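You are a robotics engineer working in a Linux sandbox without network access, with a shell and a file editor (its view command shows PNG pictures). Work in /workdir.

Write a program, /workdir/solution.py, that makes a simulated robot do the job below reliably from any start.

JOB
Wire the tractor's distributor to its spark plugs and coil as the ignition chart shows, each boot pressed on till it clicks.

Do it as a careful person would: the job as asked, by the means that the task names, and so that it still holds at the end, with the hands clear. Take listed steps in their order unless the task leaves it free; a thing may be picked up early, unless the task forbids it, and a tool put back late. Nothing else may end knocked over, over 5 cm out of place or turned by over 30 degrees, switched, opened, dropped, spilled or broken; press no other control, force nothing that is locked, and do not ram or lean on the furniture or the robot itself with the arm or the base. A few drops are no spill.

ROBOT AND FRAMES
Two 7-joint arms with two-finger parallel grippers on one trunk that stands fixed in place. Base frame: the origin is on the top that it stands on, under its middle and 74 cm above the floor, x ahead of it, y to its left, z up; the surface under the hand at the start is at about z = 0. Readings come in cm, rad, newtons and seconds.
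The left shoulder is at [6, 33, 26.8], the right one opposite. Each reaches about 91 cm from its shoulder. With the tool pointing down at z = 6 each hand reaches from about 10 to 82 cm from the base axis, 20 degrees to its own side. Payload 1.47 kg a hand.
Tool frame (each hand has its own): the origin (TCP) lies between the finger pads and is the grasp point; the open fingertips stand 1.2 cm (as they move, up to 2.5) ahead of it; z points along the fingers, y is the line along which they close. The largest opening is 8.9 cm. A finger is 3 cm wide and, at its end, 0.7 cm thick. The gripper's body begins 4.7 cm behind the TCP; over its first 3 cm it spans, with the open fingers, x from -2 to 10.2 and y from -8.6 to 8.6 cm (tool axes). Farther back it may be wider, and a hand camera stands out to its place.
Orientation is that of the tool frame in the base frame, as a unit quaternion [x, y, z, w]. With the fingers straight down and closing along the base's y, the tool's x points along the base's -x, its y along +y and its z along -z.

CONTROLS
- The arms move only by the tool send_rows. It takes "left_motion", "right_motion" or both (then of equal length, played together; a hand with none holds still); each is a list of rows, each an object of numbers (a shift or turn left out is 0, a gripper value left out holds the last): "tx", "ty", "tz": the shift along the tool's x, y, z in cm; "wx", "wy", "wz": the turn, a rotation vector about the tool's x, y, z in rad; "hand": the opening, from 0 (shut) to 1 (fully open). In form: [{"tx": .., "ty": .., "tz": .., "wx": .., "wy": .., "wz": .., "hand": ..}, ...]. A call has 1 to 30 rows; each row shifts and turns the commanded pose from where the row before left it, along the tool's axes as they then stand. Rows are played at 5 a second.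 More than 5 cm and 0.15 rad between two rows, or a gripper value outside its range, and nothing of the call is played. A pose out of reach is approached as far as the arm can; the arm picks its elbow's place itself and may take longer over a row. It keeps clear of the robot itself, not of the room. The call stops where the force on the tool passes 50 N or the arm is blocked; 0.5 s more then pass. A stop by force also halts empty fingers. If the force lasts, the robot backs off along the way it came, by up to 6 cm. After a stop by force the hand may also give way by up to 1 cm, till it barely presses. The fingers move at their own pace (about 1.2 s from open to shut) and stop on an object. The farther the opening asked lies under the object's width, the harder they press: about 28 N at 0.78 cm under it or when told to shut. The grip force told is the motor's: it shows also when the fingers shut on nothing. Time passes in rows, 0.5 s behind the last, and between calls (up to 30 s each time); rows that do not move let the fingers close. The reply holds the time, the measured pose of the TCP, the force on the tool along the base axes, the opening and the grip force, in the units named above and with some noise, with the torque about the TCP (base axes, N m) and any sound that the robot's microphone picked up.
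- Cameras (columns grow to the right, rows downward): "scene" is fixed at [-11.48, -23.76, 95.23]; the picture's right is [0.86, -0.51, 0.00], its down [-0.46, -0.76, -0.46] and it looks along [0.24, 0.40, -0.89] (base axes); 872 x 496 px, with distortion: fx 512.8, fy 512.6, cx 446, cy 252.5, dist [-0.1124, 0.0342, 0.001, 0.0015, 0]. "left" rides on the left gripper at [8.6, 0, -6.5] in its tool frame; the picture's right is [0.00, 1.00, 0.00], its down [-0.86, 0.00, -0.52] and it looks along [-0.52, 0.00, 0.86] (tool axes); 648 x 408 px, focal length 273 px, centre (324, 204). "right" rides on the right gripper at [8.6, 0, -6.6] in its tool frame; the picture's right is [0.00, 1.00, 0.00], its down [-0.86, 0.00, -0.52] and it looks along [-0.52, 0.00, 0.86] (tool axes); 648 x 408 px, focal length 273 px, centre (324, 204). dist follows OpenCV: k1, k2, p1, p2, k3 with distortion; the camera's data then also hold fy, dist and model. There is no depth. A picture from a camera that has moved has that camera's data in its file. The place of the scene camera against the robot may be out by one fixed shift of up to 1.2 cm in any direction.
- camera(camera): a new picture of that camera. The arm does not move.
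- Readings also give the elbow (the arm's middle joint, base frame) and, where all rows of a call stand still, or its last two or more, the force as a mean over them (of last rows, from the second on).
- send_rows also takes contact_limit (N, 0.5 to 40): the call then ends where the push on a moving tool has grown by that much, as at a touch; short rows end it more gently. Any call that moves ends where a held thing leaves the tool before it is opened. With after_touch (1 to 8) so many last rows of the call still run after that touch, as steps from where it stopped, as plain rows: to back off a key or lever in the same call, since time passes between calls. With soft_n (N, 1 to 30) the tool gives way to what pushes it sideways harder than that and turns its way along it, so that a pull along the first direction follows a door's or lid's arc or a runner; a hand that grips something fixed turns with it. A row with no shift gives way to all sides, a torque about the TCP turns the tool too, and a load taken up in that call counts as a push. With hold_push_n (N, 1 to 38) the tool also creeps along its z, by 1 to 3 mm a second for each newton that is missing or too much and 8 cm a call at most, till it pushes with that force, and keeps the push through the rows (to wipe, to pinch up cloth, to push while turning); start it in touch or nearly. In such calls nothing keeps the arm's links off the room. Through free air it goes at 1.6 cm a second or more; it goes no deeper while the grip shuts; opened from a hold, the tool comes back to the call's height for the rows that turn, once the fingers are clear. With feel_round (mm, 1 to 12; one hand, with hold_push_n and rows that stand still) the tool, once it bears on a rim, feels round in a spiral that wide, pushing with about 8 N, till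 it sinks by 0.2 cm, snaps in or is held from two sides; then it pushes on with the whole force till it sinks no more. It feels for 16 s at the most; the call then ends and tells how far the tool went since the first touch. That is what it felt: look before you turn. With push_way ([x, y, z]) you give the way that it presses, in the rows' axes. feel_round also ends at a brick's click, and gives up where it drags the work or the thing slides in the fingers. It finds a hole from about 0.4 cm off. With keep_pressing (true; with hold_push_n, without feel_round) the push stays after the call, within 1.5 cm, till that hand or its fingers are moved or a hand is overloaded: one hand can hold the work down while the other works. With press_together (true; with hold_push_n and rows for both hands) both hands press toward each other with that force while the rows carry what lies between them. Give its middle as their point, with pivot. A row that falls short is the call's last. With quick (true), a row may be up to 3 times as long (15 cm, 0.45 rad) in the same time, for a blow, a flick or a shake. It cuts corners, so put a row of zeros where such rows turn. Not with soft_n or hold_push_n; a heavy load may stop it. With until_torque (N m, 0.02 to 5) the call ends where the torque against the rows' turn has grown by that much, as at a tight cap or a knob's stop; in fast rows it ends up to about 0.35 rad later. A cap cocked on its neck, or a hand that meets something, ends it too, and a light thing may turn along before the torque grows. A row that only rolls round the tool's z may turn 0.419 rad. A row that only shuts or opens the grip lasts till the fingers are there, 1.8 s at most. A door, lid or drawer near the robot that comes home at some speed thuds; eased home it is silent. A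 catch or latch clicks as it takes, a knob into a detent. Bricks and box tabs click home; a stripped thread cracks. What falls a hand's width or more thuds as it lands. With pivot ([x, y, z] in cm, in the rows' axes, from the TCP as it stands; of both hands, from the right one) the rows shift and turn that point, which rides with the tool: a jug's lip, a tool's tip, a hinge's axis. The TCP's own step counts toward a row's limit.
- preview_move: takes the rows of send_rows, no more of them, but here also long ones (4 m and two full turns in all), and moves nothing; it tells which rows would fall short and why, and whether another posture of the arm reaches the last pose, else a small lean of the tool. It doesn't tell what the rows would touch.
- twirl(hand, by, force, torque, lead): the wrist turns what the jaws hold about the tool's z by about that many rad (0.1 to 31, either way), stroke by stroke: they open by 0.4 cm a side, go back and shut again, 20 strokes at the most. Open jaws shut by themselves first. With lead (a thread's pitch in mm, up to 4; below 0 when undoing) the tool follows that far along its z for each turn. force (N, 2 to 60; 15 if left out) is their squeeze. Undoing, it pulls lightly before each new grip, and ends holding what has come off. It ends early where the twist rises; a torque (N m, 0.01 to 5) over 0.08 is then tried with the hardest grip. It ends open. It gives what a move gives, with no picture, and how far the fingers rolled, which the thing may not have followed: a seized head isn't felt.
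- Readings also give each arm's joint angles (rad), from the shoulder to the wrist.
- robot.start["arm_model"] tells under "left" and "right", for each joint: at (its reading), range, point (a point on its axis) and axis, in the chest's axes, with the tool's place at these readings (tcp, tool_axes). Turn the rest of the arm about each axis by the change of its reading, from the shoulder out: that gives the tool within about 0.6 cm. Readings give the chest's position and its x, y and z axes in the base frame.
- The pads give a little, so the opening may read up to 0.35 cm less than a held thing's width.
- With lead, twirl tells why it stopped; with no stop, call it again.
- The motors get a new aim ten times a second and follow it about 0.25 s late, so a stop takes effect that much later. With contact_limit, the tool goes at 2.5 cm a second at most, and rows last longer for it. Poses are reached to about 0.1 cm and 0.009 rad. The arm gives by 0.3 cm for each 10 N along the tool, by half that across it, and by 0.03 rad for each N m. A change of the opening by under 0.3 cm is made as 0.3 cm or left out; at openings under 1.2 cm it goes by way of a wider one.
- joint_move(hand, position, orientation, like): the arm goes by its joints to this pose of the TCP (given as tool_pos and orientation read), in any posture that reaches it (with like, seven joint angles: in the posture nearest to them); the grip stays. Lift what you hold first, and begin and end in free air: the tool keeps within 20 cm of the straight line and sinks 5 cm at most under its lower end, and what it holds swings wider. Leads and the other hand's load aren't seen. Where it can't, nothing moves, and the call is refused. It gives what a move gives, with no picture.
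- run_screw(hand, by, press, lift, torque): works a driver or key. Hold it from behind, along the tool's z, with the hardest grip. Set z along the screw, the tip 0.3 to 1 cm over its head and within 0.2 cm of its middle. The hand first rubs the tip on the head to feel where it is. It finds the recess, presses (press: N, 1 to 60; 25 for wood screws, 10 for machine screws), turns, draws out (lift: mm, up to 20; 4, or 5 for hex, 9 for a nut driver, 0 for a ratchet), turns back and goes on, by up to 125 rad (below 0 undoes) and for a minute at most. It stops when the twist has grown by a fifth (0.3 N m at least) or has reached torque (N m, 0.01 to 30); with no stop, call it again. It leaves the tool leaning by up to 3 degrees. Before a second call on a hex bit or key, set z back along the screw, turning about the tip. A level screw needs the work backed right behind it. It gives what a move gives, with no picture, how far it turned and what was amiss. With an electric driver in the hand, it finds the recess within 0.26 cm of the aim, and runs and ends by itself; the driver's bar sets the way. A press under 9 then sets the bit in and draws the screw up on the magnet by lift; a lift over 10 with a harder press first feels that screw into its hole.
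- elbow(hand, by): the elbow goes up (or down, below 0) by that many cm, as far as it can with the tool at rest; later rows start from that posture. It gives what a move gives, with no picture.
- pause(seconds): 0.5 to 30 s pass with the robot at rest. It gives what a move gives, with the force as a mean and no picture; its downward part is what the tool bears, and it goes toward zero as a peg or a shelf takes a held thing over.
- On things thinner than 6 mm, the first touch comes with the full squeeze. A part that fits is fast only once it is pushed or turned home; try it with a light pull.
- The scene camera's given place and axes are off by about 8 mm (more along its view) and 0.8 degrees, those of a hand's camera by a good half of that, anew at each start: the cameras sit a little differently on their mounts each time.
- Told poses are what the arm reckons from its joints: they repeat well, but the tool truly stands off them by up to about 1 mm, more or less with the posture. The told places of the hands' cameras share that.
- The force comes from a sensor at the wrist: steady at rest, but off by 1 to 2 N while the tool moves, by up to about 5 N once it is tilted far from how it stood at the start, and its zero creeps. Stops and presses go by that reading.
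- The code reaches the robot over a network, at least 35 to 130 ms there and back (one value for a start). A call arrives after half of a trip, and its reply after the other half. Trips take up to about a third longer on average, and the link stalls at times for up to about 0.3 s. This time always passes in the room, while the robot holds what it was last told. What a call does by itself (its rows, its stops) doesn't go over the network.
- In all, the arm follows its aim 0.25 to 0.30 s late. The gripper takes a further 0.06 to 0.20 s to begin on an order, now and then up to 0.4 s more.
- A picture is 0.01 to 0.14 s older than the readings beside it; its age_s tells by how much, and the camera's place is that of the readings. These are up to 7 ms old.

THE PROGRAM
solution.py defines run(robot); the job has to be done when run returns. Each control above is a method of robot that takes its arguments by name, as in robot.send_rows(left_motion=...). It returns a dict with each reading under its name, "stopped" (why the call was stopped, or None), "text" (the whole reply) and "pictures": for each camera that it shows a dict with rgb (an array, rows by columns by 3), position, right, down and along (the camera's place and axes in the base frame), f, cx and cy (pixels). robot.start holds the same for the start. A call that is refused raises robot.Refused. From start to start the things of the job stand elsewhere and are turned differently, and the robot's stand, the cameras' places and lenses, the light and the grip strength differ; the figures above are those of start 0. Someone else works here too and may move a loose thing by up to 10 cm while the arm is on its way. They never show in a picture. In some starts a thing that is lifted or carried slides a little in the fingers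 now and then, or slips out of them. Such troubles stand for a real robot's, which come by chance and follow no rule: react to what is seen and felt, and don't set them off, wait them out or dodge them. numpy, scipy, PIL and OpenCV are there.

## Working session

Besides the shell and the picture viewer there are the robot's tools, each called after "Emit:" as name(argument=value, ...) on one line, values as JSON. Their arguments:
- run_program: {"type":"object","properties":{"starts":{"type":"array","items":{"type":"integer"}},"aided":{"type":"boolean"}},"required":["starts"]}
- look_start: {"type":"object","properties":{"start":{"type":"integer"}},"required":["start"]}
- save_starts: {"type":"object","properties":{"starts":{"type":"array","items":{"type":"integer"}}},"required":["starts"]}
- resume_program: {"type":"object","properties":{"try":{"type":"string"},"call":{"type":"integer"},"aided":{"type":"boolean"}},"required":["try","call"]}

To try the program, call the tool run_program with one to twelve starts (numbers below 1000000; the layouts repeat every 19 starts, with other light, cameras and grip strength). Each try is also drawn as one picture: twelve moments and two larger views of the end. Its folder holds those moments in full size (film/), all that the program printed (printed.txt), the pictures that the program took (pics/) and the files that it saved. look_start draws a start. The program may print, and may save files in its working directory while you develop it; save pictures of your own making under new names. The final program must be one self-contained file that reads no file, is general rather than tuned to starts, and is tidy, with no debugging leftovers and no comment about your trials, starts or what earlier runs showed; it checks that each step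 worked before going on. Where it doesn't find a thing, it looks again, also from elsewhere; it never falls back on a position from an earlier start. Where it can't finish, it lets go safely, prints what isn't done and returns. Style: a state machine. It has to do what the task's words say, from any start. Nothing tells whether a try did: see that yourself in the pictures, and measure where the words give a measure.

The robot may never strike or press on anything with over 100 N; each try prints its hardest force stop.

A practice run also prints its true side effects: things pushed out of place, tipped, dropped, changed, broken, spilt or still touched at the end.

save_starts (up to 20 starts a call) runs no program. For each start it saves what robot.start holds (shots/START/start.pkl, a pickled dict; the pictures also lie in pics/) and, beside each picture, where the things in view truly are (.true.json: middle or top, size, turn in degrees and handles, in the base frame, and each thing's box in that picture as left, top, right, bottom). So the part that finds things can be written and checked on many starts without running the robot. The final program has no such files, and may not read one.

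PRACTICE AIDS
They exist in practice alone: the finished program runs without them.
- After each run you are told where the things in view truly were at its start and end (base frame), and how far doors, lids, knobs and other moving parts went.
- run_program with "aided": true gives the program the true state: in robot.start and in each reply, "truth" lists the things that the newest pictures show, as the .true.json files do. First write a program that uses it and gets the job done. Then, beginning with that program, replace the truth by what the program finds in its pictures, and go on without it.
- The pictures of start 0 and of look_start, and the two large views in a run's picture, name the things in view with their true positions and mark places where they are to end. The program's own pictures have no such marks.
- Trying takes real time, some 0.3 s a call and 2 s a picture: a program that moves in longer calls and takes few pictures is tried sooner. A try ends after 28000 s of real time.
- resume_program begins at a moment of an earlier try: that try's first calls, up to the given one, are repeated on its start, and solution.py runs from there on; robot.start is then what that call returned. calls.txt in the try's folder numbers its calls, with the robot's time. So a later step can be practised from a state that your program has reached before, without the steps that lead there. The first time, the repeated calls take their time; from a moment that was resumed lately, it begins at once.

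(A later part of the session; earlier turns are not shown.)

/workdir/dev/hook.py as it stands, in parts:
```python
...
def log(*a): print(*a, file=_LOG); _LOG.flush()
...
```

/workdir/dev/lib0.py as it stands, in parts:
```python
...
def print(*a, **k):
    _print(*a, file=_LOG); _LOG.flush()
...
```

Emit:
run_program(starts=[71,72,73,74], aided=true)

```text
start 71: the program ran to its end; ended at 626 s after 507 calls; force stops 0; side effects: none; picture: runs/033_start71/film.png
truly, at the start (base frame, cm): orange ignition lead middle [17.5, 59.0, 1.5]; orange lead boot middle [2.0, 59.0, 2.7], turned 0.0 degrees; orange lead boot middle [33.0, 59.0, 2.7], turned 180.0 degrees; orange ignition lead middle [17.5, 53.0, 1.5]; orange lead boot middle [2.0, 53.0, 2.7], turned 0.0 degrees; orange lead boot middle [33.0, 53.0, 2.7], turned 180.0 degrees; orange ignition lead middle [17.5, 47.0, 1.5]; orange lead boot middle [2.0, 47.0, 2.7], turned 0.0 degrees; orange lead boot middle [33.0, 47.0, 2.7], turned 180.0 degrees; orange ignition lead middle [17.5, -10.0, 1.5]; orange lead boot middle [33.0, -10.0, 2.7], turned -180.0 degrees; blue ignition lead middle [17.5, -16.0, 1.5]; blue lead boot middle [2.0, -16.0, 2.7], turned 0.0 degrees; blue lead boot middle [33.0, -16.0, 2.7], turned -180.0 degrees; ignition chart middle [52.9, 27.6, 13.3], turned -80.0 degrees
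truly, at the end (base frame, cm): orange ignition lead middle [29.1, 46.2, 5.1]; orange lead boot middle [20.4, 33.9, 10.0], turned 62.0 degrees; orange lead boot middle [39.2, 57.4, 2.1], turned -138.0 degrees; orange ignition lead middle [15.3, 23.0, 8.9]; orange lead boot middle [20.4, 25.0, 9.9], turned 65.0 degrees; orange lead boot middle [4.8, 17.1, 9.7], turned -42.0 degrees; orange ignition lead middle [18.8, 26.0, 9.7]; orange lead boot middle [20.4, 15.9, 9.9], turned 67.0 degrees; orange lead boot middle [9.8, 23.0, 9.7], turned 61.0 degrees; orange ignition lead middle [21.5, 1.3, 7.6]; orange lead boot middle [20.5, 6.1, 9.9], turned -50.0 degrees; orange lead boot middle [11.2, 7.1, 1.5], turned -36.0 degrees; blue ignition lead middle [20.0, -6.3, 4.3]; blue lead boot middle [7.8, 2.8, 10.3], turned -44.0 degrees; blue lead boot middle [33.1, -15.6, 2.7], turned 141.0 degrees
tamp tower 4 the boot does not click
locate tower 4 the boot is not made out
grasp plug 3 there is no way to the boot
grasp tower 2 the boot is no longer where it was
carry tower 1 the left arm was stopped on its way
locate tower 1 the boot is not made out
tamp the coil the boot does not click
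locate the coil the boot is not made out

start 72: the program ran to its end; ended at 612 s after 515 calls; force stops 0; side effects: none; picture: runs/033_start72/film.png
truly, at the start (base frame, cm): orange ignition lead middle [17.5, 59.0, 1.5]; orange lead boot middle [2.0, 59.0, 2.7], turned 0.0 degrees; orange lead boot middle [33.0, 59.0, 2.7], turned 180.0 degrees; orange ignition lead middle [17.5, 53.0, 1.5]; orange lead boot middle [2.0, 53.0, 2.7], turned 0.0 degrees; orange lead boot middle [33.0, 53.0, 2.7], turned 180.0 degrees; orange ignition lead middle [17.5, 47.0, 1.5]; orange lead boot middle [2.0, 47.0, 2.7], turned 0.0 degrees; orange lead boot middle [33.0, 47.0, 2.7], turned 180.0 degrees; orange ignition lead middle [17.5, -10.0, 1.5]; orange lead boot middle [2.0, -10.0, 2.7], turned 0.0 degrees; orange lead boot middle [33.0, -10.0, 2.7], turned -180.0 degrees; blue ignition lead middle [17.5, -16.0, 1.5]; blue lead boot middle [2.0, -16.0, 2.7], turned 0.0 degrees; blue lead boot middle [33.0, -16.0, 2.7], turned -180.0 degrees; ignition chart middle [52.5, 26.0, 13.3], turned -101.0 degrees
truly, at the end (base frame, cm): orange ignition lead middle [18.8, 28.2, 11.7]; orange lead boot middle [20.4, 33.9, 9.9], turned 63.0 degrees; orange lead boot middle [4.7, 22.8, 9.7], turned 30.0 degrees; orange ignition lead middle [16.2, 23.5, 11.0]; orange lead boot middle [20.4, 24.9, 9.9], turned 66.0 degrees; orange lead boot middle [4.8, 17.2, 9.7], turned -22.0 degrees; orange ignition lead middle [18.7, 26.0, 9.6]; orange lead boot middle [20.4, 16.0, 9.9], turned 68.0 degrees; orange lead boot middle [9.8, 23.0, 9.7], turned 62.0 degrees; orange ignition lead middle [21.7, 8.5, 10.6]; orange lead boot middle [20.5, 6.1, 9.9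], turned -54.0 degrees; orange lead boot middle [9.8, 16.8, 9.7], turned -74.0 degrees; blue ignition lead middle [15.2, 8.8, 12.0]; blue lead boot middle [9.4, 2.7, 11.1], turned -37.0 degrees; blue lead boot middle [7.0, 19.6, 9.7], turned -88.0 degrees

start 73: the program ran to its end; ended at 489 s after 395 calls; force stops 0; side effects: none; picture: runs/033_start73/film.png
truly, at the start (base frame, cm): orange ignition lead middle [17.5, 59.0, 1.5]; orange lead boot middle [2.0, 59.0, 2.7], turned 0.0 degrees; orange lead boot middle [33.0, 59.0, 2.7], turned 180.0 degrees; orange ignition lead middle [17.5, 53.0, 1.5]; orange lead boot middle [2.0, 53.0, 2.7], turned 0.0 degrees; orange lead boot middle [33.0, 53.0, 2.7], turned 180.0 degrees; orange ignition lead middle [17.5, 47.0, 1.5]; orange lead boot middle [2.0, 47.0, 2.7], turned 0.0 degrees; orange ignition lead middle [17.5, -10.0, 1.5]; orange lead boot middle [2.0, -10.0, 2.7], turned 0.0 degrees; orange lead boot middle [33.0, -10.0, 2.7], turned -180.0 degrees; blue ignition lead middle [17.5, -16.0, 1.5]; blue lead boot middle [2.0, -16.0, 2.7], turned 0.0 degrees; blue lead boot middle [33.0, -16.0, 2.7], turned -180.0 degrees; ignition chart middle [52.1, 25.0, 13.3], turned -103.0 degrees
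truly, at the end (base frame, cm): orange ignition lead middle [18.9, 28.7, 10.7]; orange lead boot middle [20.4, 33.9, 9.9], turned 62.0 degrees; orange lead boot middle [4.7, 22.9, 9.7], turned 44.0 degrees; orange ignition lead middle [17.5, 53.0, 1.5]; orange lead boot middle [2.0, 53.0, 2.7], turned 0.0 degrees; orange lead boot middle [33.0, 53.0, 2.7], turned 180.0 degrees; orange ignition lead middle [17.5, 47.0, 1.5]; orange lead boot middle [2.0, 47.0, 2.7], turned 0.0 degrees; orange lead boot middle [33.0, 47.0, 2.7], turned 180.0 degrees; orange ignition lead middle [21.4, 1.2, 7.6]; orange lead boot middle [20.5, 6.1, 9.9], turned -52.0 degrees; orange lead boot middle [11.1, 7.1, 1.4], turned -38.0 degrees; blue ignition lead middle [15.1, 8.6, 11.5]; blue lead boot middle [9.4, 2.7, 11.1], turned -38.0 degrees; blue lead boot middle [7.0, 19.6, 9.7], turned -88.0 degrees
tamp tower 4 the boot does not click
locate tower 4 the boot is not made out
grasp plug 3 there is no way to the boot
grasp plug 3 there is no way to the boot
grasp plug 2 there is no way to the boot
grasp plug 2 there is no way to the boot

start 74: the program ran to its end; ended at 746 s after 587 calls; force stops 0; side effects: none; picture: runs/033_start74/film.png
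truly, at the start (base frame, cm): orange ignition lead middle [17.5, 59.0, 1.5]; orange lead boot middle [2.0, 59.0, 2.7], turned 0.0 degrees; orange lead boot middle [33.0, 59.0, 2.7], turned 180.0 degrees; orange ignition lead middle [17.5, 53.0, 1.5]; orange lead boot middle [2.0, 53.0, 2.7], turned 0.0 degrees; orange lead boot middle [33.0, 53.0, 2.7], turned 180.0 degrees; orange ignition lead middle [17.5, 47.0, 1.5]; orange lead boot middle [2.0, 47.0, 2.7], turned 0.0 degrees; orange lead boot middle [33.0, 47.0, 2.7], turned 180.0 degrees; orange ignition lead middle [17.5, -10.0, 1.5]; orange lead boot middle [2.0, -10.0, 2.7], turned 0.0 degrees; orange lead boot middle [33.0, -10.0, 2.7], turned -180.0 degrees; blue ignition lead middle [17.5, -16.0, 1.5]; blue lead boot middle [2.0, -16.0, 2.7], turned 0.0 degrees; blue lead boot middle [33.0, -16.0, 2.7], turned -180.0 degrees; ignition chart middle [45.6, 15.6, 13.3], turned -106.0 degrees
truly, at the end (base frame, cm): orange ignition lead middle [19.0, 28.2, 11.3]; orange lead boot middle [20.4, 33.9, 9.9], turned 62.0 degrees; orange lead boot middle [4.8, 22.8, 9.7], turned 29.0 degrees; orange ignition lead middle [15.6, 23.2, 8.5]; orange lead boot middle [20.4, 24.9, 9.9], turned 66.0 degrees; orange lead boot middle [4.8, 17.1, 9.7], turned -31.0 degrees; orange ignition lead middle [18.6, 26.0, 9.4]; orange lead boot middle [20.4, 16.0, 9.9], turned 67.0 degrees; orange lead boot middle [9.8, 23.1, 9.7], turned 62.0 degrees; orange ignition lead middle [21.4, 1.2, 7.6]; orange lead boot middle [20.5, 6.1, 9.9], turned -51.0 degrees; orange lead boot middle [11.2, 7.1, 1.4], turned -38.0 degrees; blue ignition lead middle [15.6, 8.0, 12.0]; blue lead boot middle [9.4, 2.7, 11.1], turned -38.0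 degrees; blue lead boot middle [8.5, 17.6, 8.6], turned -42.0 degrees
tamp tower 4 the boot does not click
locate tower 4 the boot is not made out
grasp plug 3 there is no way to the boot
tamp the centre tower the boot does not click
locate the centre tower the boot is not made out
```

```bash
cd /workdir && cat > /tmp/t24.py <<'E'
import sys,re,glob
for d in sorted(glob.glob(sys.argv[1])):
    print(d); line=''
    for l in open(d+'/log.txt'):
        l=l.rstrip()
        m=re.match(r'#\d+ t=\d+ (\w+) (.*)',l)
        if m:
            st=m[1]
            if st=='grasp': print(line); line=m[2][-8:]+' '+g
        m=re.search(r'plan \w+ (\w)\w+ tilt (\d+)',l)
        if m: g=m[1]+m[2]
        if 'DELTA' in l: m=re.search(r'DELTA (\S+) slide (\S+) mouth \[(.*)\]',l); v=[float(x) for x in m[3].split()]; line+=' d%s m(%.2f %.2f)'%(m[1],v[0],v[2])
        m=re.search(r'held change \[(.*?)\].*, (\d+)\)',l)
        if m: v=[float(x) for x in m[1].split()]; line+=' (%.2f %.2f t%s)'%(v[0],v[2],m[2])
        if 'held: not' in l: line+=' (?)'
        if 'push' in l:
            p=re.findall(r'(-?[\d.]+):(-?\d+),(-?\d+),(-?\d+)',l); line+=' %s%s:%s'%(st[0],p[-1][0],max(int(x[3]) for x in p))+('*' if 'True' in l else '')
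        m=re.search(r'right (\S+) \[ *(\S+)',l)
        if m and 'plan' not in l and 'DEV' not in l and 'REF' not in l: line+=' r%s/%.0f'%(m[1],float(m[2]))
        if 'TROUBLE' in l: line+=' !'+l[10:30]
    print(line)
E
python3 /tmp/t24.py 'runs/033*'
```

```text
runs/033_start71

plug 4 t0 d-12 m(0.54 0.06) (0.16 0.19 t1) (0.13 0.18 t7) e1.51:4 p0.73:14 r0.38/-4 r0.35/-11 p0.34:34*
tower 4 t15 d20 m(-1.16 -0.59) (-0.10 0.23 t13) (-0.12 -0.53 t20) e2.58:12 e2.58:12 e1.43:3 p0.38:13 r0.77/-17 r0.62/-17 p0.27:45 t-0.61:0 ! the boot does not c ! the boot is not mad
plug 3 a0 ! there is no way to 
plug 3 a0 d0 m(-0.00 0.00) (-0.08 0.05 t2) (-0.08 0.04 t1) e1.46:11 p0.90:15 r-0.26/8 r-0.21/11 p0.36:27*
tower 3 a25 d-12 m(0.71 -0.73) (0.26 -0.45 t6) (0.09 -0.30 t12) e1.54:10 p1.09:17 r0.50/-6 r0.41/-11 p0.46:23*
plug 2 a0 d12 m(-0.60 -0.24) (-0.28 -0.14 t1) (-0.35 -0.12 t16) e1.35:7 p1.20:16 r-0.76/9 r-0.28/12 p0.40:13*
tower 2 t15 ! the boot is no long
tower 2 t15 d0 m(0.00 -0.00) (-0.05 0.23 t13) (-0.07 0.22 t2) e1.50:1 p0.80:14 r0.07/-3 r0.07/-3 p0.27:27*
plug 1 a0 d-12 m(0.54 0.06) (0.25 0.16 t1) (0.23 0.21 t12) e1.44:7 p1.03:16 r0.42/-9 r0.25/-11 p0.48:17*
tower 1 a25 d-12 m(0.71 -0.73) (0.05 -0.34 t11) ! the left arm was st ! the boot is not mad
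the coil t0 d20 m(-1.16 -0.59) (-0.32 -0.19 t1) (-0.20 -0.28 t21) e1.40:6 p0.75:13 r0.54/-11 r0.50/-19 p-0.89:38 t-0.62:3 ! the boot does not c ! the boot is not mad
runs/033_start72

plug 4 t0 d-20 m(0.89 0.16) (0.30 0.19 t0) (0.30 0.18 t20) e2.48:14 e2.52:12 e1.51:0 p1.06:14 r0.86/-13 r0.77/-8 p0.22:33*
tower 4 t15 d12 m(-0.60 -0.24) (-0.28 -0.28 t13) (-0.31 -0.22 t12) e1.41:5 p0.83:18 r-0.42/10 r-0.19/12 p0.13:30*
plug 3 a0 d12 m(-0.60 -0.24) (-0.25 -0.29 t0) (-0.26 -0.28 t13) e1.43:6 p1.03:15 r-0.64/9 r-0.30/10 p0.30:20*
tower 3 a25 d-12 m(0.60 -0.24) (0.26 -0.16 t5) (0.20 -0.20 t5) e1.40:8 p0.90:13 r0.32/-3 r0.27/-9 p0.46:34*
plug 2 a0 d20 m(-0.99 -0.13) (-0.47 -0.18 t1) (-0.46 -0.18 t19) e2.68:14 e1.30:8 p1.18:18 r-1.14/12 r-0.30/15 p0.30:30*
tower 2 a0 d-12 m(0.71 -0.73) (0.35 -0.58 t11) (0.35 -0.58 t12) e1.26:10 p1.24:14 r0.60/-10 r0.28/-12 p0.55:22*
plug 1 a0 d12 m(-0.60 -0.24) (-0.29 -0.29 t1) (-0.28 -0.29 t12) e1.46:9 p0.82:16 r-0.69/10 r-0.33/13 p0.11:20*
tower 1 a25 d-12 m(0.54 0.06) (0.28 0.11 t9) (0.10 0.02 t12) e1.53:5 p1.11:15 r0.51/-9 r0.40/-15 p-0.62:40*
the coil t0 d12 m(-0.60 -0.24) (-0.32 -0.17 t1) (-0.33 -0.16 t15) e1.35:4 p0.79:15 r-0.54/11 r-0.47/12 p0.10:28*
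re tower t25 d-12 m(0.60 -0.24) (0.18 -0.30 t10) (0.19 -0.29 t12) e1.39:9 p0.62:13 r0.64/-11 r0.55/-20 p-0.33:40*
runs/033_start73

plug 4 a0 d-12 m(0.60 -0.24) (0.32 -0.35 t0) (0.26 -0.37 t9) e1.25:-3 p0.70:18 r0.48/-5 r0.43/-10 p0.15:14*
tower 4 t15 d20 m(-1.16 -0.59) (-0.10 -0.67 t14) (-0.07 -0.67 t20) e2.50:12 e2.50:13 e1.48:-1 p0.28:14 r0.90/-19 r0.72/-22 p-0.67:33 t-0.90:19 ! the boot does not c ! the boot is not mad
plug 3 a0 ! there is no way to 
plug 3 a0 ! there is no way to 
plug 2 a0 ! there is no way to 
plug 2 a0 ! there is no way to 
plug 1 t15 d-20 m(0.99 -0.13) (0.19 -0.30 t1) (?) e2.39:13 e2.40:12 e1.25:0 p0.82:18 r0.69/-11 r0.30/-13 p0.02:16*
tower 1 a25 d-20 m(0.89 0.16) (0.44 0.24 t13) (?) e1.53:4 p1.28:12 r0.63/-12 r0.54/-17 p0.41:35*
the coil t0 d20 m(-0.99 -0.13) (-0.43 -0.05 t1) (-0.28 -0.20 t20) e2.43:13 e1.42:5 p0.97:14 r-0.87/15 r-0.73/15 p0.04:23*
re tower t25 d-12 m(0.60 -0.24) (0.19 -0.25 t13) (0.09 -0.05 t8) e1.47:-2 p0.52:13 r0.45/-7 r0.39/-14 p-0.07:39*
runs/033_start74

plug 4 a0 d-12 m(0.71 -0.73) (0.29 -0.65 t0) (0.29 -0.65 t11) e1.47:0 p0.79:16 r0.48/-6 r0.40/-7 p0.11:16*
tower 4 t15 d20 m(-0.99 -0.13) (-0.36 -0.24 t13) (-0.06 -0.37 t20) e2.31:13 e2.32:13 e1.40:-1 p0.24:5 r0.83/-24 r0.71/-20 p-1.09:41 t-0.74:18 ! the boot does not c ! the boot is not mad
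plug 3 a0 ! there is no way to 
plug 3 a0 d0 m(0.00 -0.00) (-0.03 0.01 t1) (-0.02 0.01 t1) e1.43:1 p0.74:16 r-0.10/1 r-0.10/1 p0.22:26*
tower 3 a25 d-12 m(0.71 -0.73) (0.30 -0.51 t5) (0.21 -0.42 t11) e2.81:13 e2.82:13 e1.47:10 p1.17:17 r0.88/-10 r0.34/-13 p0.46:28*
plug 2 a0 d20 m(-1.16 -0.59) (-0.55 -0.68 t1) (-0.50 -0.74 t20) e2.47:14 e1.47:6 p1.00:13 r-1.21/9 r-0.25/11 p-0.06:30*
tower 2 t15 d12 m(-0.60 -0.24) (-0.29 -0.22 t12) (-0.30 -0.20 t12) e1.54:3 p0.97:14 r-0.47/8 r-0.37/12 p0.31:24*
plug 1 a0 d20 m(-1.16 -0.59) (-0.56 -0.65 t1) (-0.56 -0.66 t20) e2.45:14 e1.33:4 p0.95:13 r-1.18/9 r-0.24/12 p0.14:24*
tower 1 a25 d12 m(-0.71 -0.73) (-0.16 -0.84 t5) (-0.19 -0.79 t12) e1.37:7 p0.81:16 r-0.43/8 r-0.18/8 p0.19:24*
the coil t0 d12 m(-0.60 -0.24) (-0.25 -0.06 t1) (-0.21 -0.06 t11) e1.47:6 p0.81:15 r-0.60/11 r-0.49/13 p0.15:18*
re tower t25 d-20 m(1.16 -0.59) (0.30 -0.78 t11) (0.22 -0.85 t19) e2.24:17 e1.34:5 p0.17:6 r-0.67/16 r-0.64/30 p-0.26:42 t-0.61:0 ! the boot does not c ! the boot is not mad
```

```bash
cd /workdir && wc -l src/*.py && cat src/a_head.py src/b_arm.py src/c_hand.py
```

```text
   91 src/a_head.py
  215 src/b_arm.py
  164 src/c_hand.py
  121 src/d_view.py
  140 src/e_find.py
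  172 src/f_boot.py
  126 src/g_plan.py
  256 src/h_job.py
 1285 total
"""Wires the distributor to its spark plugs and coil.

Lengths are in cm and angles in degrees (joint angles in rad); poses are 4 x 4 matrices in the base frame.
A boot's frame has its origin in the mouth, z along the body and x along the outlet that the cable leaves by.
"""
import functools
import itertools
import math
from dataclasses import dataclass

import cv2
import numpy as np
from numpy.linalg import inv, norm
from scipy import ndimage
from scipy.optimize import least_squares, linear_sum_assignment
from scipy.spatial.transform import Rotation


class Trouble(Exception):
    """A step did not work; the message says why."""


# ---------------------------------------------------------------- geometry

def unit(v):
    return v / norm(v, axis=-1, keepdims=True)


def wrap(degrees):
    return (degrees + 180) % 360 - 180


def bearing(v):
    return math.degrees(math.atan2(v[1], v[0]))


def rot(axis, rad):
    """Rotation matrices about x, y or z, for one angle or an array of them."""
    k = 'xyz'.index(axis)
    i, j = (k + 1) % 3, (k + 2) % 3
    R = np.zeros(np.shape(rad) + (3, 3))
    R[..., k, k] = 1
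    R[..., i, i] = R[..., j, j] = np.cos(rad)
    R[..., j, i], R[..., i, j] = np.sin(rad), -np.sin(rad)
    return R


def pose(place=(0, 0, 0), axes=np.eye(3)):
    T = np.eye(4)
    T[:3, :3], T[:3, 3] = axes, place
    return T


def turn(axis, degrees):
    return pose(axes=rot(axis, math.radians(degrees)))


def nudge(six):
    """The pose given by a shift and a rotation vector."""
    return pose(six[:3], Rotation.from_rotvec(six[3:]).as_matrix())


def six_of(T):
    return np.r_[T[:3, 3], Rotation.from_matrix(T[:3, :3]).as_rotvec()]


def raised(T, height):
    return pose((0, 0, height)) @ T


def pointing_down(place, heading, tilt):
    """Tool pose whose camera looks along heading; a tilt below 0 lowers the camera."""
    return pose(place) @ turn('z', heading) @ turn('y', 180 + tilt)


def apply(T, points):
    return np.asarray(points) @ T[:3, :3].T + T[:3, 3]


def between(A, B, step, degrees):
    """Evenly spaced poses from A (left out) to B."""
    w = six_of(inv(A) @ B)
    n = max(1, math.ceil(norm(w[:3]) / step - 0.01), math.ceil(math.degrees(norm(w[3:])) / degrees))
    return [A @ nudge(w * i / n) for i in range(1, n + 1)]


def segment_gap(points, a, b):
    along = np.clip((points - a) @ (b - a) / ((b - a) @ (b - a)), 0, 1)
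    return norm(points - a - along[..., None] * (b - a), axis=-1)


# ---------------------------------------------------------------- the arms and the room round them

# Spheres that cover an arm: the joint each rides on, its centre in that joint's frame, its radius.
BALLS = np.array([
    [0, 0, -1.5, -7, 5], [0, 0, -1.5, 0, 5.2], [1, 0, 8, 0, 5], [1, 0, 7.5, 7, 5], [1, 0, 0, 16, 4.8],
    [3, 0, 1, 0, 5], [3, 0, -6, 0, 5], [4, 0, 0, -25, 4.6], [4, 0, 0, -17, 4.3],
    [4, 0, -5, -8, 4], [4, 0, -6, 0, 4], [4, 0, 1, 0, 4.3],
    [6, 0, 0, -25, 4.5], [6, 0, 0, -18.5, 4.2], [6, 0, 2.5, -11.5, 3.8], [6, 0, -2.5, -11.5, 3.8],
    [6, 0, 4.2, -5, 2.3], [6, 0, -4.2, -5, 2.3], [6, -3.6, 0, -9.5, 2.2], [6, 9.3, 0, -6.5, 2.2],
    [6, 6, 0, -10.5, 1.5], [6, 0, 0, -0.5, 2.8]])
RADII = BALLS[:, 4]
SHOULDER, LIMB, FOREPART, GRIPPER, PALM = slice(0, 5), slice(5, None), slice(9, None), slice(12, None), slice(12, -1)
COLUMN_RADIUS, COLUMN_TOP = 4.6, 17
MAST = np.array([[0, 0, 9], [-19, 0, 85]])
MAST_RADII = ((10, 25), (2.5, 3.7))     # heights, and the room that the mast needs at each
MAST_FOOT = np.array([[-10, -2.3, 0], [7, 2.3, 10.2]])
ROAMING = np.array([[-25, -75, -5], [62, 85, 72]])
TIDY_RANGE = np.array([[-4, -1.55, -4, 0.6, -4, -1.5, -4], [4, 1.55, 4, 4, 4, 2.15, 4]])
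BLOCKED = 1000


class Chain:
    """Forward and inverse kinematics of one arm, from the robot's own model."""

    def __init__(self, start, side):
        model = start['arm_model'][side]
        points = np.array(model['point'] + [model['tcp']]) + start['chest position']
        axes = np.array(model['axis'])
        for i, q in enumerate(model['at']):
            back = Rotation.from_rotvec(-q * unit(axes[i]))
            points[i + 1:] = points[i] + back.apply(points[i + 1:] - points[i])
            axes[i:] = back.apply(axes[i:])
        self.sign, self.shoulder = np.sign(axes.sum(1)), points[0]
        self.range = np.clip(model['range'], *TIDY_RANGE[..., None])
        self.upper, self.fore, self.wrist = np.diff(points[[0, 3, 4, 7]], axis=0) * [1, 0, 1]

    def frames(self, q):
        """For rows of joint angles: the tool's places, the tool's axes and the centres of BALLS."""
        t = np.atleast_2d(q) * self.sign + [0, 0, 0, 0, 0, 0, np.pi]
        R, origin, centres = np.eye(3), self.shoulder, []
        links = {3: self.upper, 4: self.fore, 6: self.wrist}
        for joint, axis in enumerate('zyzyzyz'):
            origin = origin + R @ links.get(joint, np.zeros(3))
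            R = R @ rot(axis, t[:, joint])
            own = BALLS[BALLS[:, 0] == joint, 1:4] * [1, self.sign[0], 1]
            centres.append(origin[..., None, :] + own @ R.transpose(0, 2, 1))
        return origin, R, np.concatenate(centres, 1)

    def tool(self, q):
        places, axes, _ = self.frames(q)
        return pose(places[0], axes[0])

    def postures(self, T):
        """All joint angles that give the tool pose T, one for each degree of the last joint."""
        t7 = np.tile(np.radians(np.arange(-179.5, 180)), 2)
        side = np.repeat([1, -1], 360)
        R6 = T[:3, :3] @ rot('z', np.pi - t7)
        reach = T[:3, 3] - R6 @ self.wrist - self.shoulder
        a, b = norm(self.upper), norm(self.fore)
        offset = math.atan2(self.upper[0], self.upper[2]) - math.atan2(self.fore[0], self.fore[2])
        with np.errstate(invalid='ignore', divide='ignore'):
            t4 = np.arccos(((reach ** 2).sum(1) - a * a - b * b) / (2 * a * b)) + offset
            bent = self.upper + rot('y', t4) @ self.fore
            lean, reach = np.arctan2(bent[:, 0], bent[:, 2]), unit(reach)
            along = (R6[:, :, 1] * reach).sum(1)
            across = R6[:, :, 1] - along[:, None] * reach
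            k = -along / np.tan(t4 - lean) / norm(across, axis=1)
            elbow = k[:, None] * unit(across) + (side * np.sqrt(1 - k * k))[:, None] * np.cross(reach, unit(across))
        ok = np.isfinite(elbow).all(1)
        R3 = np.stack([elbow, np.cross(reach, elbow), reach], 2)[ok] @ rot('y', -lean[ok])
        R56 = (R3 @ rot('y', t4[ok])).transpose(0, 2, 1) @ R6[ok]
        t = np.c_[np.arctan2(R3[:, 1, 2], R3[:, 0, 2]), np.arccos(np.clip(R3[:, 2, 2], -1, 1)),
                  np.arctan2(R3[:, 2, 1], -R3[:, 2, 0]), t4[ok], np.arctan2(-R56[:, 0, 1], R56[:, 1, 1]),
                  np.arctan2(-R56[:, 2, 0], R56[:, 2, 2]), t7[ok]]
        t = np.r_[t, t * [1, -1, 1, 1, 1, 1, 1] + [np.pi, 0, np.pi, 0, 0, 0, 0]]
        q = (t * self.sign + np.pi) % (2 * np.pi) - np.pi
        q[:, 3] %= 2 * np.pi
        return q[((q > self.range[:, 0] + 0.05) & (q < self.range[:, 1] - 0.05)).all(1)]


def post_gap(points, axis, radius, top):
    beside = np.maximum(norm(points[..., :2] - axis[:2], axis=-1) - radius, 0)
    return np.hypot(beside, np.maximum(points[..., 2] - top, 0))


def box_gap(points, box):
    return norm(np.maximum(np.maximum(box[0] - points, points - box[1]), 0), axis=-1)


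def ball_gap(centres, radii, others, other_radii):
    return (norm(centres[:, :, None] - others[:, None], axis=3) - radii[:, None] - other_radii).min((1, 2))


def lowest(centres):
    return (centres[:, GRIPPER, 2] - RADII[GRIPPER]).min(1)


@dataclass
class Chart:
    """The standing chart, as a tent: its frame lies on the middle of the ridge, with x along it."""
    frame: np.ndarray
    half_width: float
    slope: float

    def gap(self, points):
        along, across, up = np.moveaxis(apply(inv(self.frame), points), -1, 0)
        face = np.abs(across) * math.sin(self.slope) + up * math.cos(self.slope)
        return np.hypot(np.maximum(np.abs(along) - self.half_width, 0), np.maximum(np.maximum(face, up), 0))


class Room:
    """What the arms have to keep clear of. Only fingers go between the posts that stand for the work,
    and in transit the grippers stay above floor."""

    def __init__(self):
        self.hands, self.posts, self.chart, self.floor = [], [], None, 29.0

    def chart_gap(self, centres, radii):
        return (self.chart.gap(centres) - radii).min(-1) if self.chart else np.full(centres.shape[:-2], 50.0)

    def stand_gap(self, centres, radii):
        gaps = [segment_gap(centres, *MAST) - np.interp(centres[..., 2], *MAST_RADII), box_gap(centres, MAST_FOOT)]
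        gaps += [post_gap(centres, hand.chain.shoulder, COLUMN_RADIUS + 1.5, COLUMN_TOP) for hand in self.hands]
        return (np.min(gaps, 0) - radii).min(-1)

    def gap(self, hand, centres):
        """The least clearance of an arm, for each set of centres of its BALLS."""
        limb = centres[:, LIMB]
        gaps = [self.stand_gap(limb, RADII[LIMB]), self.chart_gap(limb, RADII[LIMB]),
                (centres[:, 4:12, 2] - RADII[4:12]).min(1) - 15,
                (centres[:, PALM, 2] - RADII[PALM]).min(1),
                ball_gap(centres[:, FOREPART], RADII[FOREPART], centres[:, SHOULDER], RADII[SHOULDER]) - 1.7]
        gaps += [(post_gap(centres[:, PALM], *post) - RADII[PALM]).min(1) + 1 for post in self.posts]
        gaps += [ball_gap(limb, RADII[LIMB], other.balls, RADII) - 4 for other in self.hands if other is not hand]
        return np.min(gaps, 0)

    def transit_gap(self, hand, q, floor):
        centres = hand.chain.frames(q)[2]
        gripper = centres[:, GRIPPER]
        inside = np.minimum(gripper - ROAMING[0], ROAMING[1] - gripper).min((1, 2))
        above = lowest(centres) - floor
        gaps = np.min([self.gap(hand, centres), self.chart_gap(centres, RADII) - 2, inside, above], 0)
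        return np.where(hand.shuns(q), np.minimum(gaps, 0), gaps)

    def postures(self, hand, T):
        """The postures that reach T clear of everything, and how awkward each is."""
        q = hand.chain.postures(T)
        if not len(q):
            return q, np.zeros(0)
        centres = hand.chain.frames(q)[2]
        gap = self.gap(hand, centres)
        slack = np.minimum(q - hand.chain.range[:, 0], hand.chain.range[:, 1] - q)
        cost = (20 * (np.maximum(0.25 - slack, 0) ** 2).sum(1) + 0.2 * np.maximum(3.5 - gap, 0) ** 2 + 5 * np.maximum(1.3 - gap, 0) ** 2
                + ((57 - centres[:, 5, 2]) / 14) ** 2 + 16 * np.maximum(0.25 - np.abs(q[:, 5]), 0) ** 2)
        clear = (gap > 0.3) & ~hand.shuns(q)
        return q[clear], cost[clear]

    def thread(self, hand, poses, onward=False):
        """The smoothest run of postures through the poses, and its cost; onward from the present posture, or
        from wherever is best."""
        layers, links, total = [hand.q[None]] * onward, [], 0
        for T in poses:
            q, own = self.postures(hand, T)
            if not len(q):
                return None, np.inf
            if layers:
                step = np.abs(q[:, None] - layers[-1])
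                cost = (step ** 2).sum(2) + BLOCKED * (step.max(2) > 1) + total
                links.append(cost.argmin(1))
                total = cost.min(1) + own
            else:
                total = own + 0.1 * ((q - hand.q) ** 2).sum(1)
            layers.append(q)
        if total.min() > BLOCKED:
            return None, np.inf
        picks = [total.argmin()]
        for link in reversed(links):
            picks.insert(0, link[picks[0]])
        return np.array([q[i] for q, i in zip(layers, picks)][onward:]), total.min()

    def route(self, hand, goal):
        """Postures that lead from the present one to goal by free straight moves of the joints, if there are any."""
        start = hand.q
        ends = np.array([start, goal])
        floor = min(self.floor, lowest(hand.chain.frames(ends)[2]).min() - 2)
        given = self.transit_gap(hand, ends, floor) - 0.3

        def free(a, b):
            line = np.linspace(a, b, 3 + int(np.abs(b - a).max() / 0.06))
            need = (given + 1.5 * np.abs(line[:, None] - ends).max(2)).min(1)
            return (self.transit_gap(hand, line, floor) >= np.minimum(need, 1.7)).all()

        way = [start, goal]
        if not free(start, goal):
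            chance, trees = np.random.default_rng(0), ([[start]], [[goal]])
            for k in range(1500):
                aim = start + (goal - start) * chance.uniform() + chance.normal(0, min(0.3 + k / 500, 1.5), 7)
                aim = np.clip(aim, hand.chain.range[:, 0] + 0.1, hand.chain.range[:, 1] - 0.2)
                branch = min(trees[k % 2], key=lambda b: norm(b[-1] - aim))
                aim = branch[-1] + (aim - branch[-1]) * min(1, 0.8 / norm(aim - branch[-1]))
                if free(branch[-1], aim):
                    trees[k % 2].append(branch + [aim])
                    other = min(trees[1 - k % 2], key=lambda b: norm(b[-1] - aim))
                    if free(aim, other[-1]):
                        way = (branch + [aim] + other[::-1])[::-1 if k % 2 else 1]
                        break
            else:
                return []
        stops = [0]
        while stops[-1] < len(way) - 1:
            i = stops[-1]
            stops.append(next(j for j in range(len(way) - 1, i, -1) if j == i + 1 or free(way[i], way[j])))
        return [way[i] for i in stops[1:]]


# ---------------------------------------------------------------- moving a hand

REST = {'left': (-2.8, -0.3, 1.45, 2.1, 0.2, 1.3, 0), 'right': (-0.5, -0.3, 0, 2.0, 0, 1.4, 0)}


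class Hand:
    """One arm with its gripper and camera. Rows start from aim, the pose last commanded."""

    def __init__(self, robot, side, room):
        self.robot, self.side, self.room = robot, side, room
        self.chain = Chain(robot.start, side)
        self.sounds, self.views, self.refused, self.correction = [], [], [], np.eye(4)
        self.read(robot.start)
        self.aim = self.tool
        self.mount = inv(self.tool) @ View(self, robot.start['pictures'][side]).told

    def read(self, reply):
        mine = {key[len(self.side) + 1:]: value for key, value in reply.items() if key.startswith(self.side + '_')}
        self.tool = pose(mine['tool_pos'], Rotation.from_quat(mine['orientation']).as_matrix())
        self.q, self.force, self.width = np.array(mine['joint angles']), np.array(mine['wrist_force']), mine['width']
        self.balls = self.chain.frames(self.q)[2]
        self.stopped = reply['stopped']
        if self.stopped:
            self.aim = self.tool
        if reply.get('heard'):
            self.sounds.append(reply['heard'])

    def look(self):
        return View(self, self.robot.camera(camera=self.side)['pictures'][self.side])

    def send(self, rows, **options):
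        self.read(self.robot.send_rows(**{self.side + '_motion': rows}, **options))

    def grip(self, opening):
        self.send([{'hand': opening}])

    def move(self, goal, step=2.0, **options):
        """Goes straight to goal; tells whether it got there without a stop."""
        poses = between(self.aim, goal, step, 7)
        for i in range(0, len(poses), 30):
            rows = []
            for T in poses[i:i + 30]:
                rows.append(dict(zip(('tx', 'ty', 'tz', 'wx', 'wy', 'wz'), six_of(inv(self.aim) @ T).tolist())))
                self.aim = T
            self.send(rows, **options)
            if self.stopped:
                return False
        return True

    def move_freely(self, goal, step=2.0):
        """Goes straight to goal through free air, and takes out what the commanded pose has drifted by."""
        for _ in range(2):
            arrived = self.move(goal, step)
            miss = six_of(inv(goal) @ self.tool)
            if not arrived or norm(miss[:3]) > 1.2 or norm(miss[3:]) > 0.15:
                self.aim = self.tool
                raise Trouble(f'the {self.side} hand did not get where it was sent')
            if norm(miss[:3]) < 0.15:
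                break
            self.aim = self.tool

    def shuns(self, postures):
        """Which of the postures are like one that the robot would not go to."""
        return (np.abs(postures[:, None] - np.reshape(self.refused, (-1, 7))).max(2) < 0.12).any(1)

    def hop(self, q):
        """Moves the joints straight toward the posture q, only part of the way where the tool would stray or the
        robot refuses the whole; tells whether the arm is still on that line."""
        while True:
            places = self.chain.frames(np.linspace(self.q, q, 21))[0]
            stray = segment_gap(places, places[0], places[-1] + 1e-6).max()
            if stray < 12 and places[:, 2].min() > min(places[0, 2], places[-1, 2]) - 3:
                goal = self.chain.tool(q)
                try:
                    reply = self.robot.joint_move(hand=self.side, position=goal[:3, 3].tolist(), like=q.tolist(),
                                                  orientation=Rotation.from_matrix(goal[:3, :3]).as_quat().tolist())
                    break
                except self.robot.Refused:
                    if np.abs(q - self.q).max() < 0.4:
                        self.refused.append(q)
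                        return False
            q = (self.q + q) / 2
        self.aim = goal
        self.read(reply)
        if self.stopped:
            raise Trouble(f'the {self.side} arm was stopped on its way')
        return np.abs(q - self.q).max() < 0.15

    def at(self, q):
        miss = six_of(inv(self.chain.tool(q)) @ self.aim)
        return norm(miss[:3]) < 0.05 and norm(miss[3:]) < 0.01

    def reach(self, q):
        """Hops to the posture q; tells whether the arm kept to the straight line of its joints."""
        while self.hop(q):
            if self.at(q):
                return True
        return False

    def travel(self, goal):
        """Takes the tool to where the posture goal has it, by a free way; tells whether there is one."""
        for _ in range(6):
            stops = [] if self.shuns(goal[None])[0] else self.room.route(self, goal)
            if not stops:
                break
            if all(self.reach(stop) for stop in stops) or self.at(goal):
                return True
        return False

    def follow(self, postures):
        """Takes the tool along the way of the postures, in as few hops as keep close to them."""
        poses = [self.chain.tool(q) for q in postures]
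        for _ in range(len(poses) + 6):
            places = self.chain.frames(postures)[0]
            for j in reversed(range(len(poses))):
                line = np.linspace(self.q, postures[j], 30)
                passed, _, centres = self.chain.frames(line)
                off_place = norm(passed[:, None] - places[:j + 1], axis=2).min(0).max()
                off_posture = np.abs(line[:, None] - postures[:j + 1]).max(2).min(0).max()
                if off_place < 1.2 and off_posture < 0.15 and self.room.gap(self, centres).min() > 0.3:
                    break
            kept = self.reach(postures[j])
            j = j + 1 if self.at(postures[j]) else norm(places[:j + 1] - self.tool[:3, 3], axis=1).argmin()
            poses, postures = poses[j:], postures[j:]
            if not poses:
                return
            if not kept:
                postures = self.room.thread(self, poses, onward=True)[0]
                if postures is None:
                    break
        raise Trouble(f'the {self.side} arm cannot keep to its way')

    def visit(self, poses):
        """Travels to the handiest of the poses; tells whether any can be reached."""
        ways = sorted((self.room.thread(self, [T]) for T in poses), key=lambda way: way[1])
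        return any(self.travel(postures[0]) for postures, cost in ways[:3] if cost < np.inf)

    def look_round(self, target, distance, count, views=()):
        """New views of the target, from sides that differ from each other and from those of views."""
        poses = [pointing_down(target, heading, tilt) @ pose((0, 0, -distance))
                 for heading in range(0, 360, 30) for tilt in (-20, 0, 20)]
        new = []
        for _ in range(count):
            for view in (*views, *new):
                poses = [T for T in poses if unit((T @ self.mount)[:3, 3] - target) @ unit(view.place - target) < 0.87]
            if self.visit(poses):
                new.append(self.look())
        return new

    def rise(self):
        """Goes straight up, as far as it can, toward the floor of transits."""
        lack = self.room.floor + 1 - lowest(self.balls)[0]
        for height in np.arange(lack, 0.7, -2):
            postures, _ = self.room.thread(self, between(self.tool, raised(self.tool, height), 5, 20), onward=True)
            if postures is not None:
                return self.follow(postures)

    def rest(self):
        if np.abs(self.q - REST[self.side]).max() > 0.3:
            self.rise()
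            if not self.travel(np.array(REST[self.side])):
                raise Trouble(f'the {self.side} arm finds no way to its rest')
```

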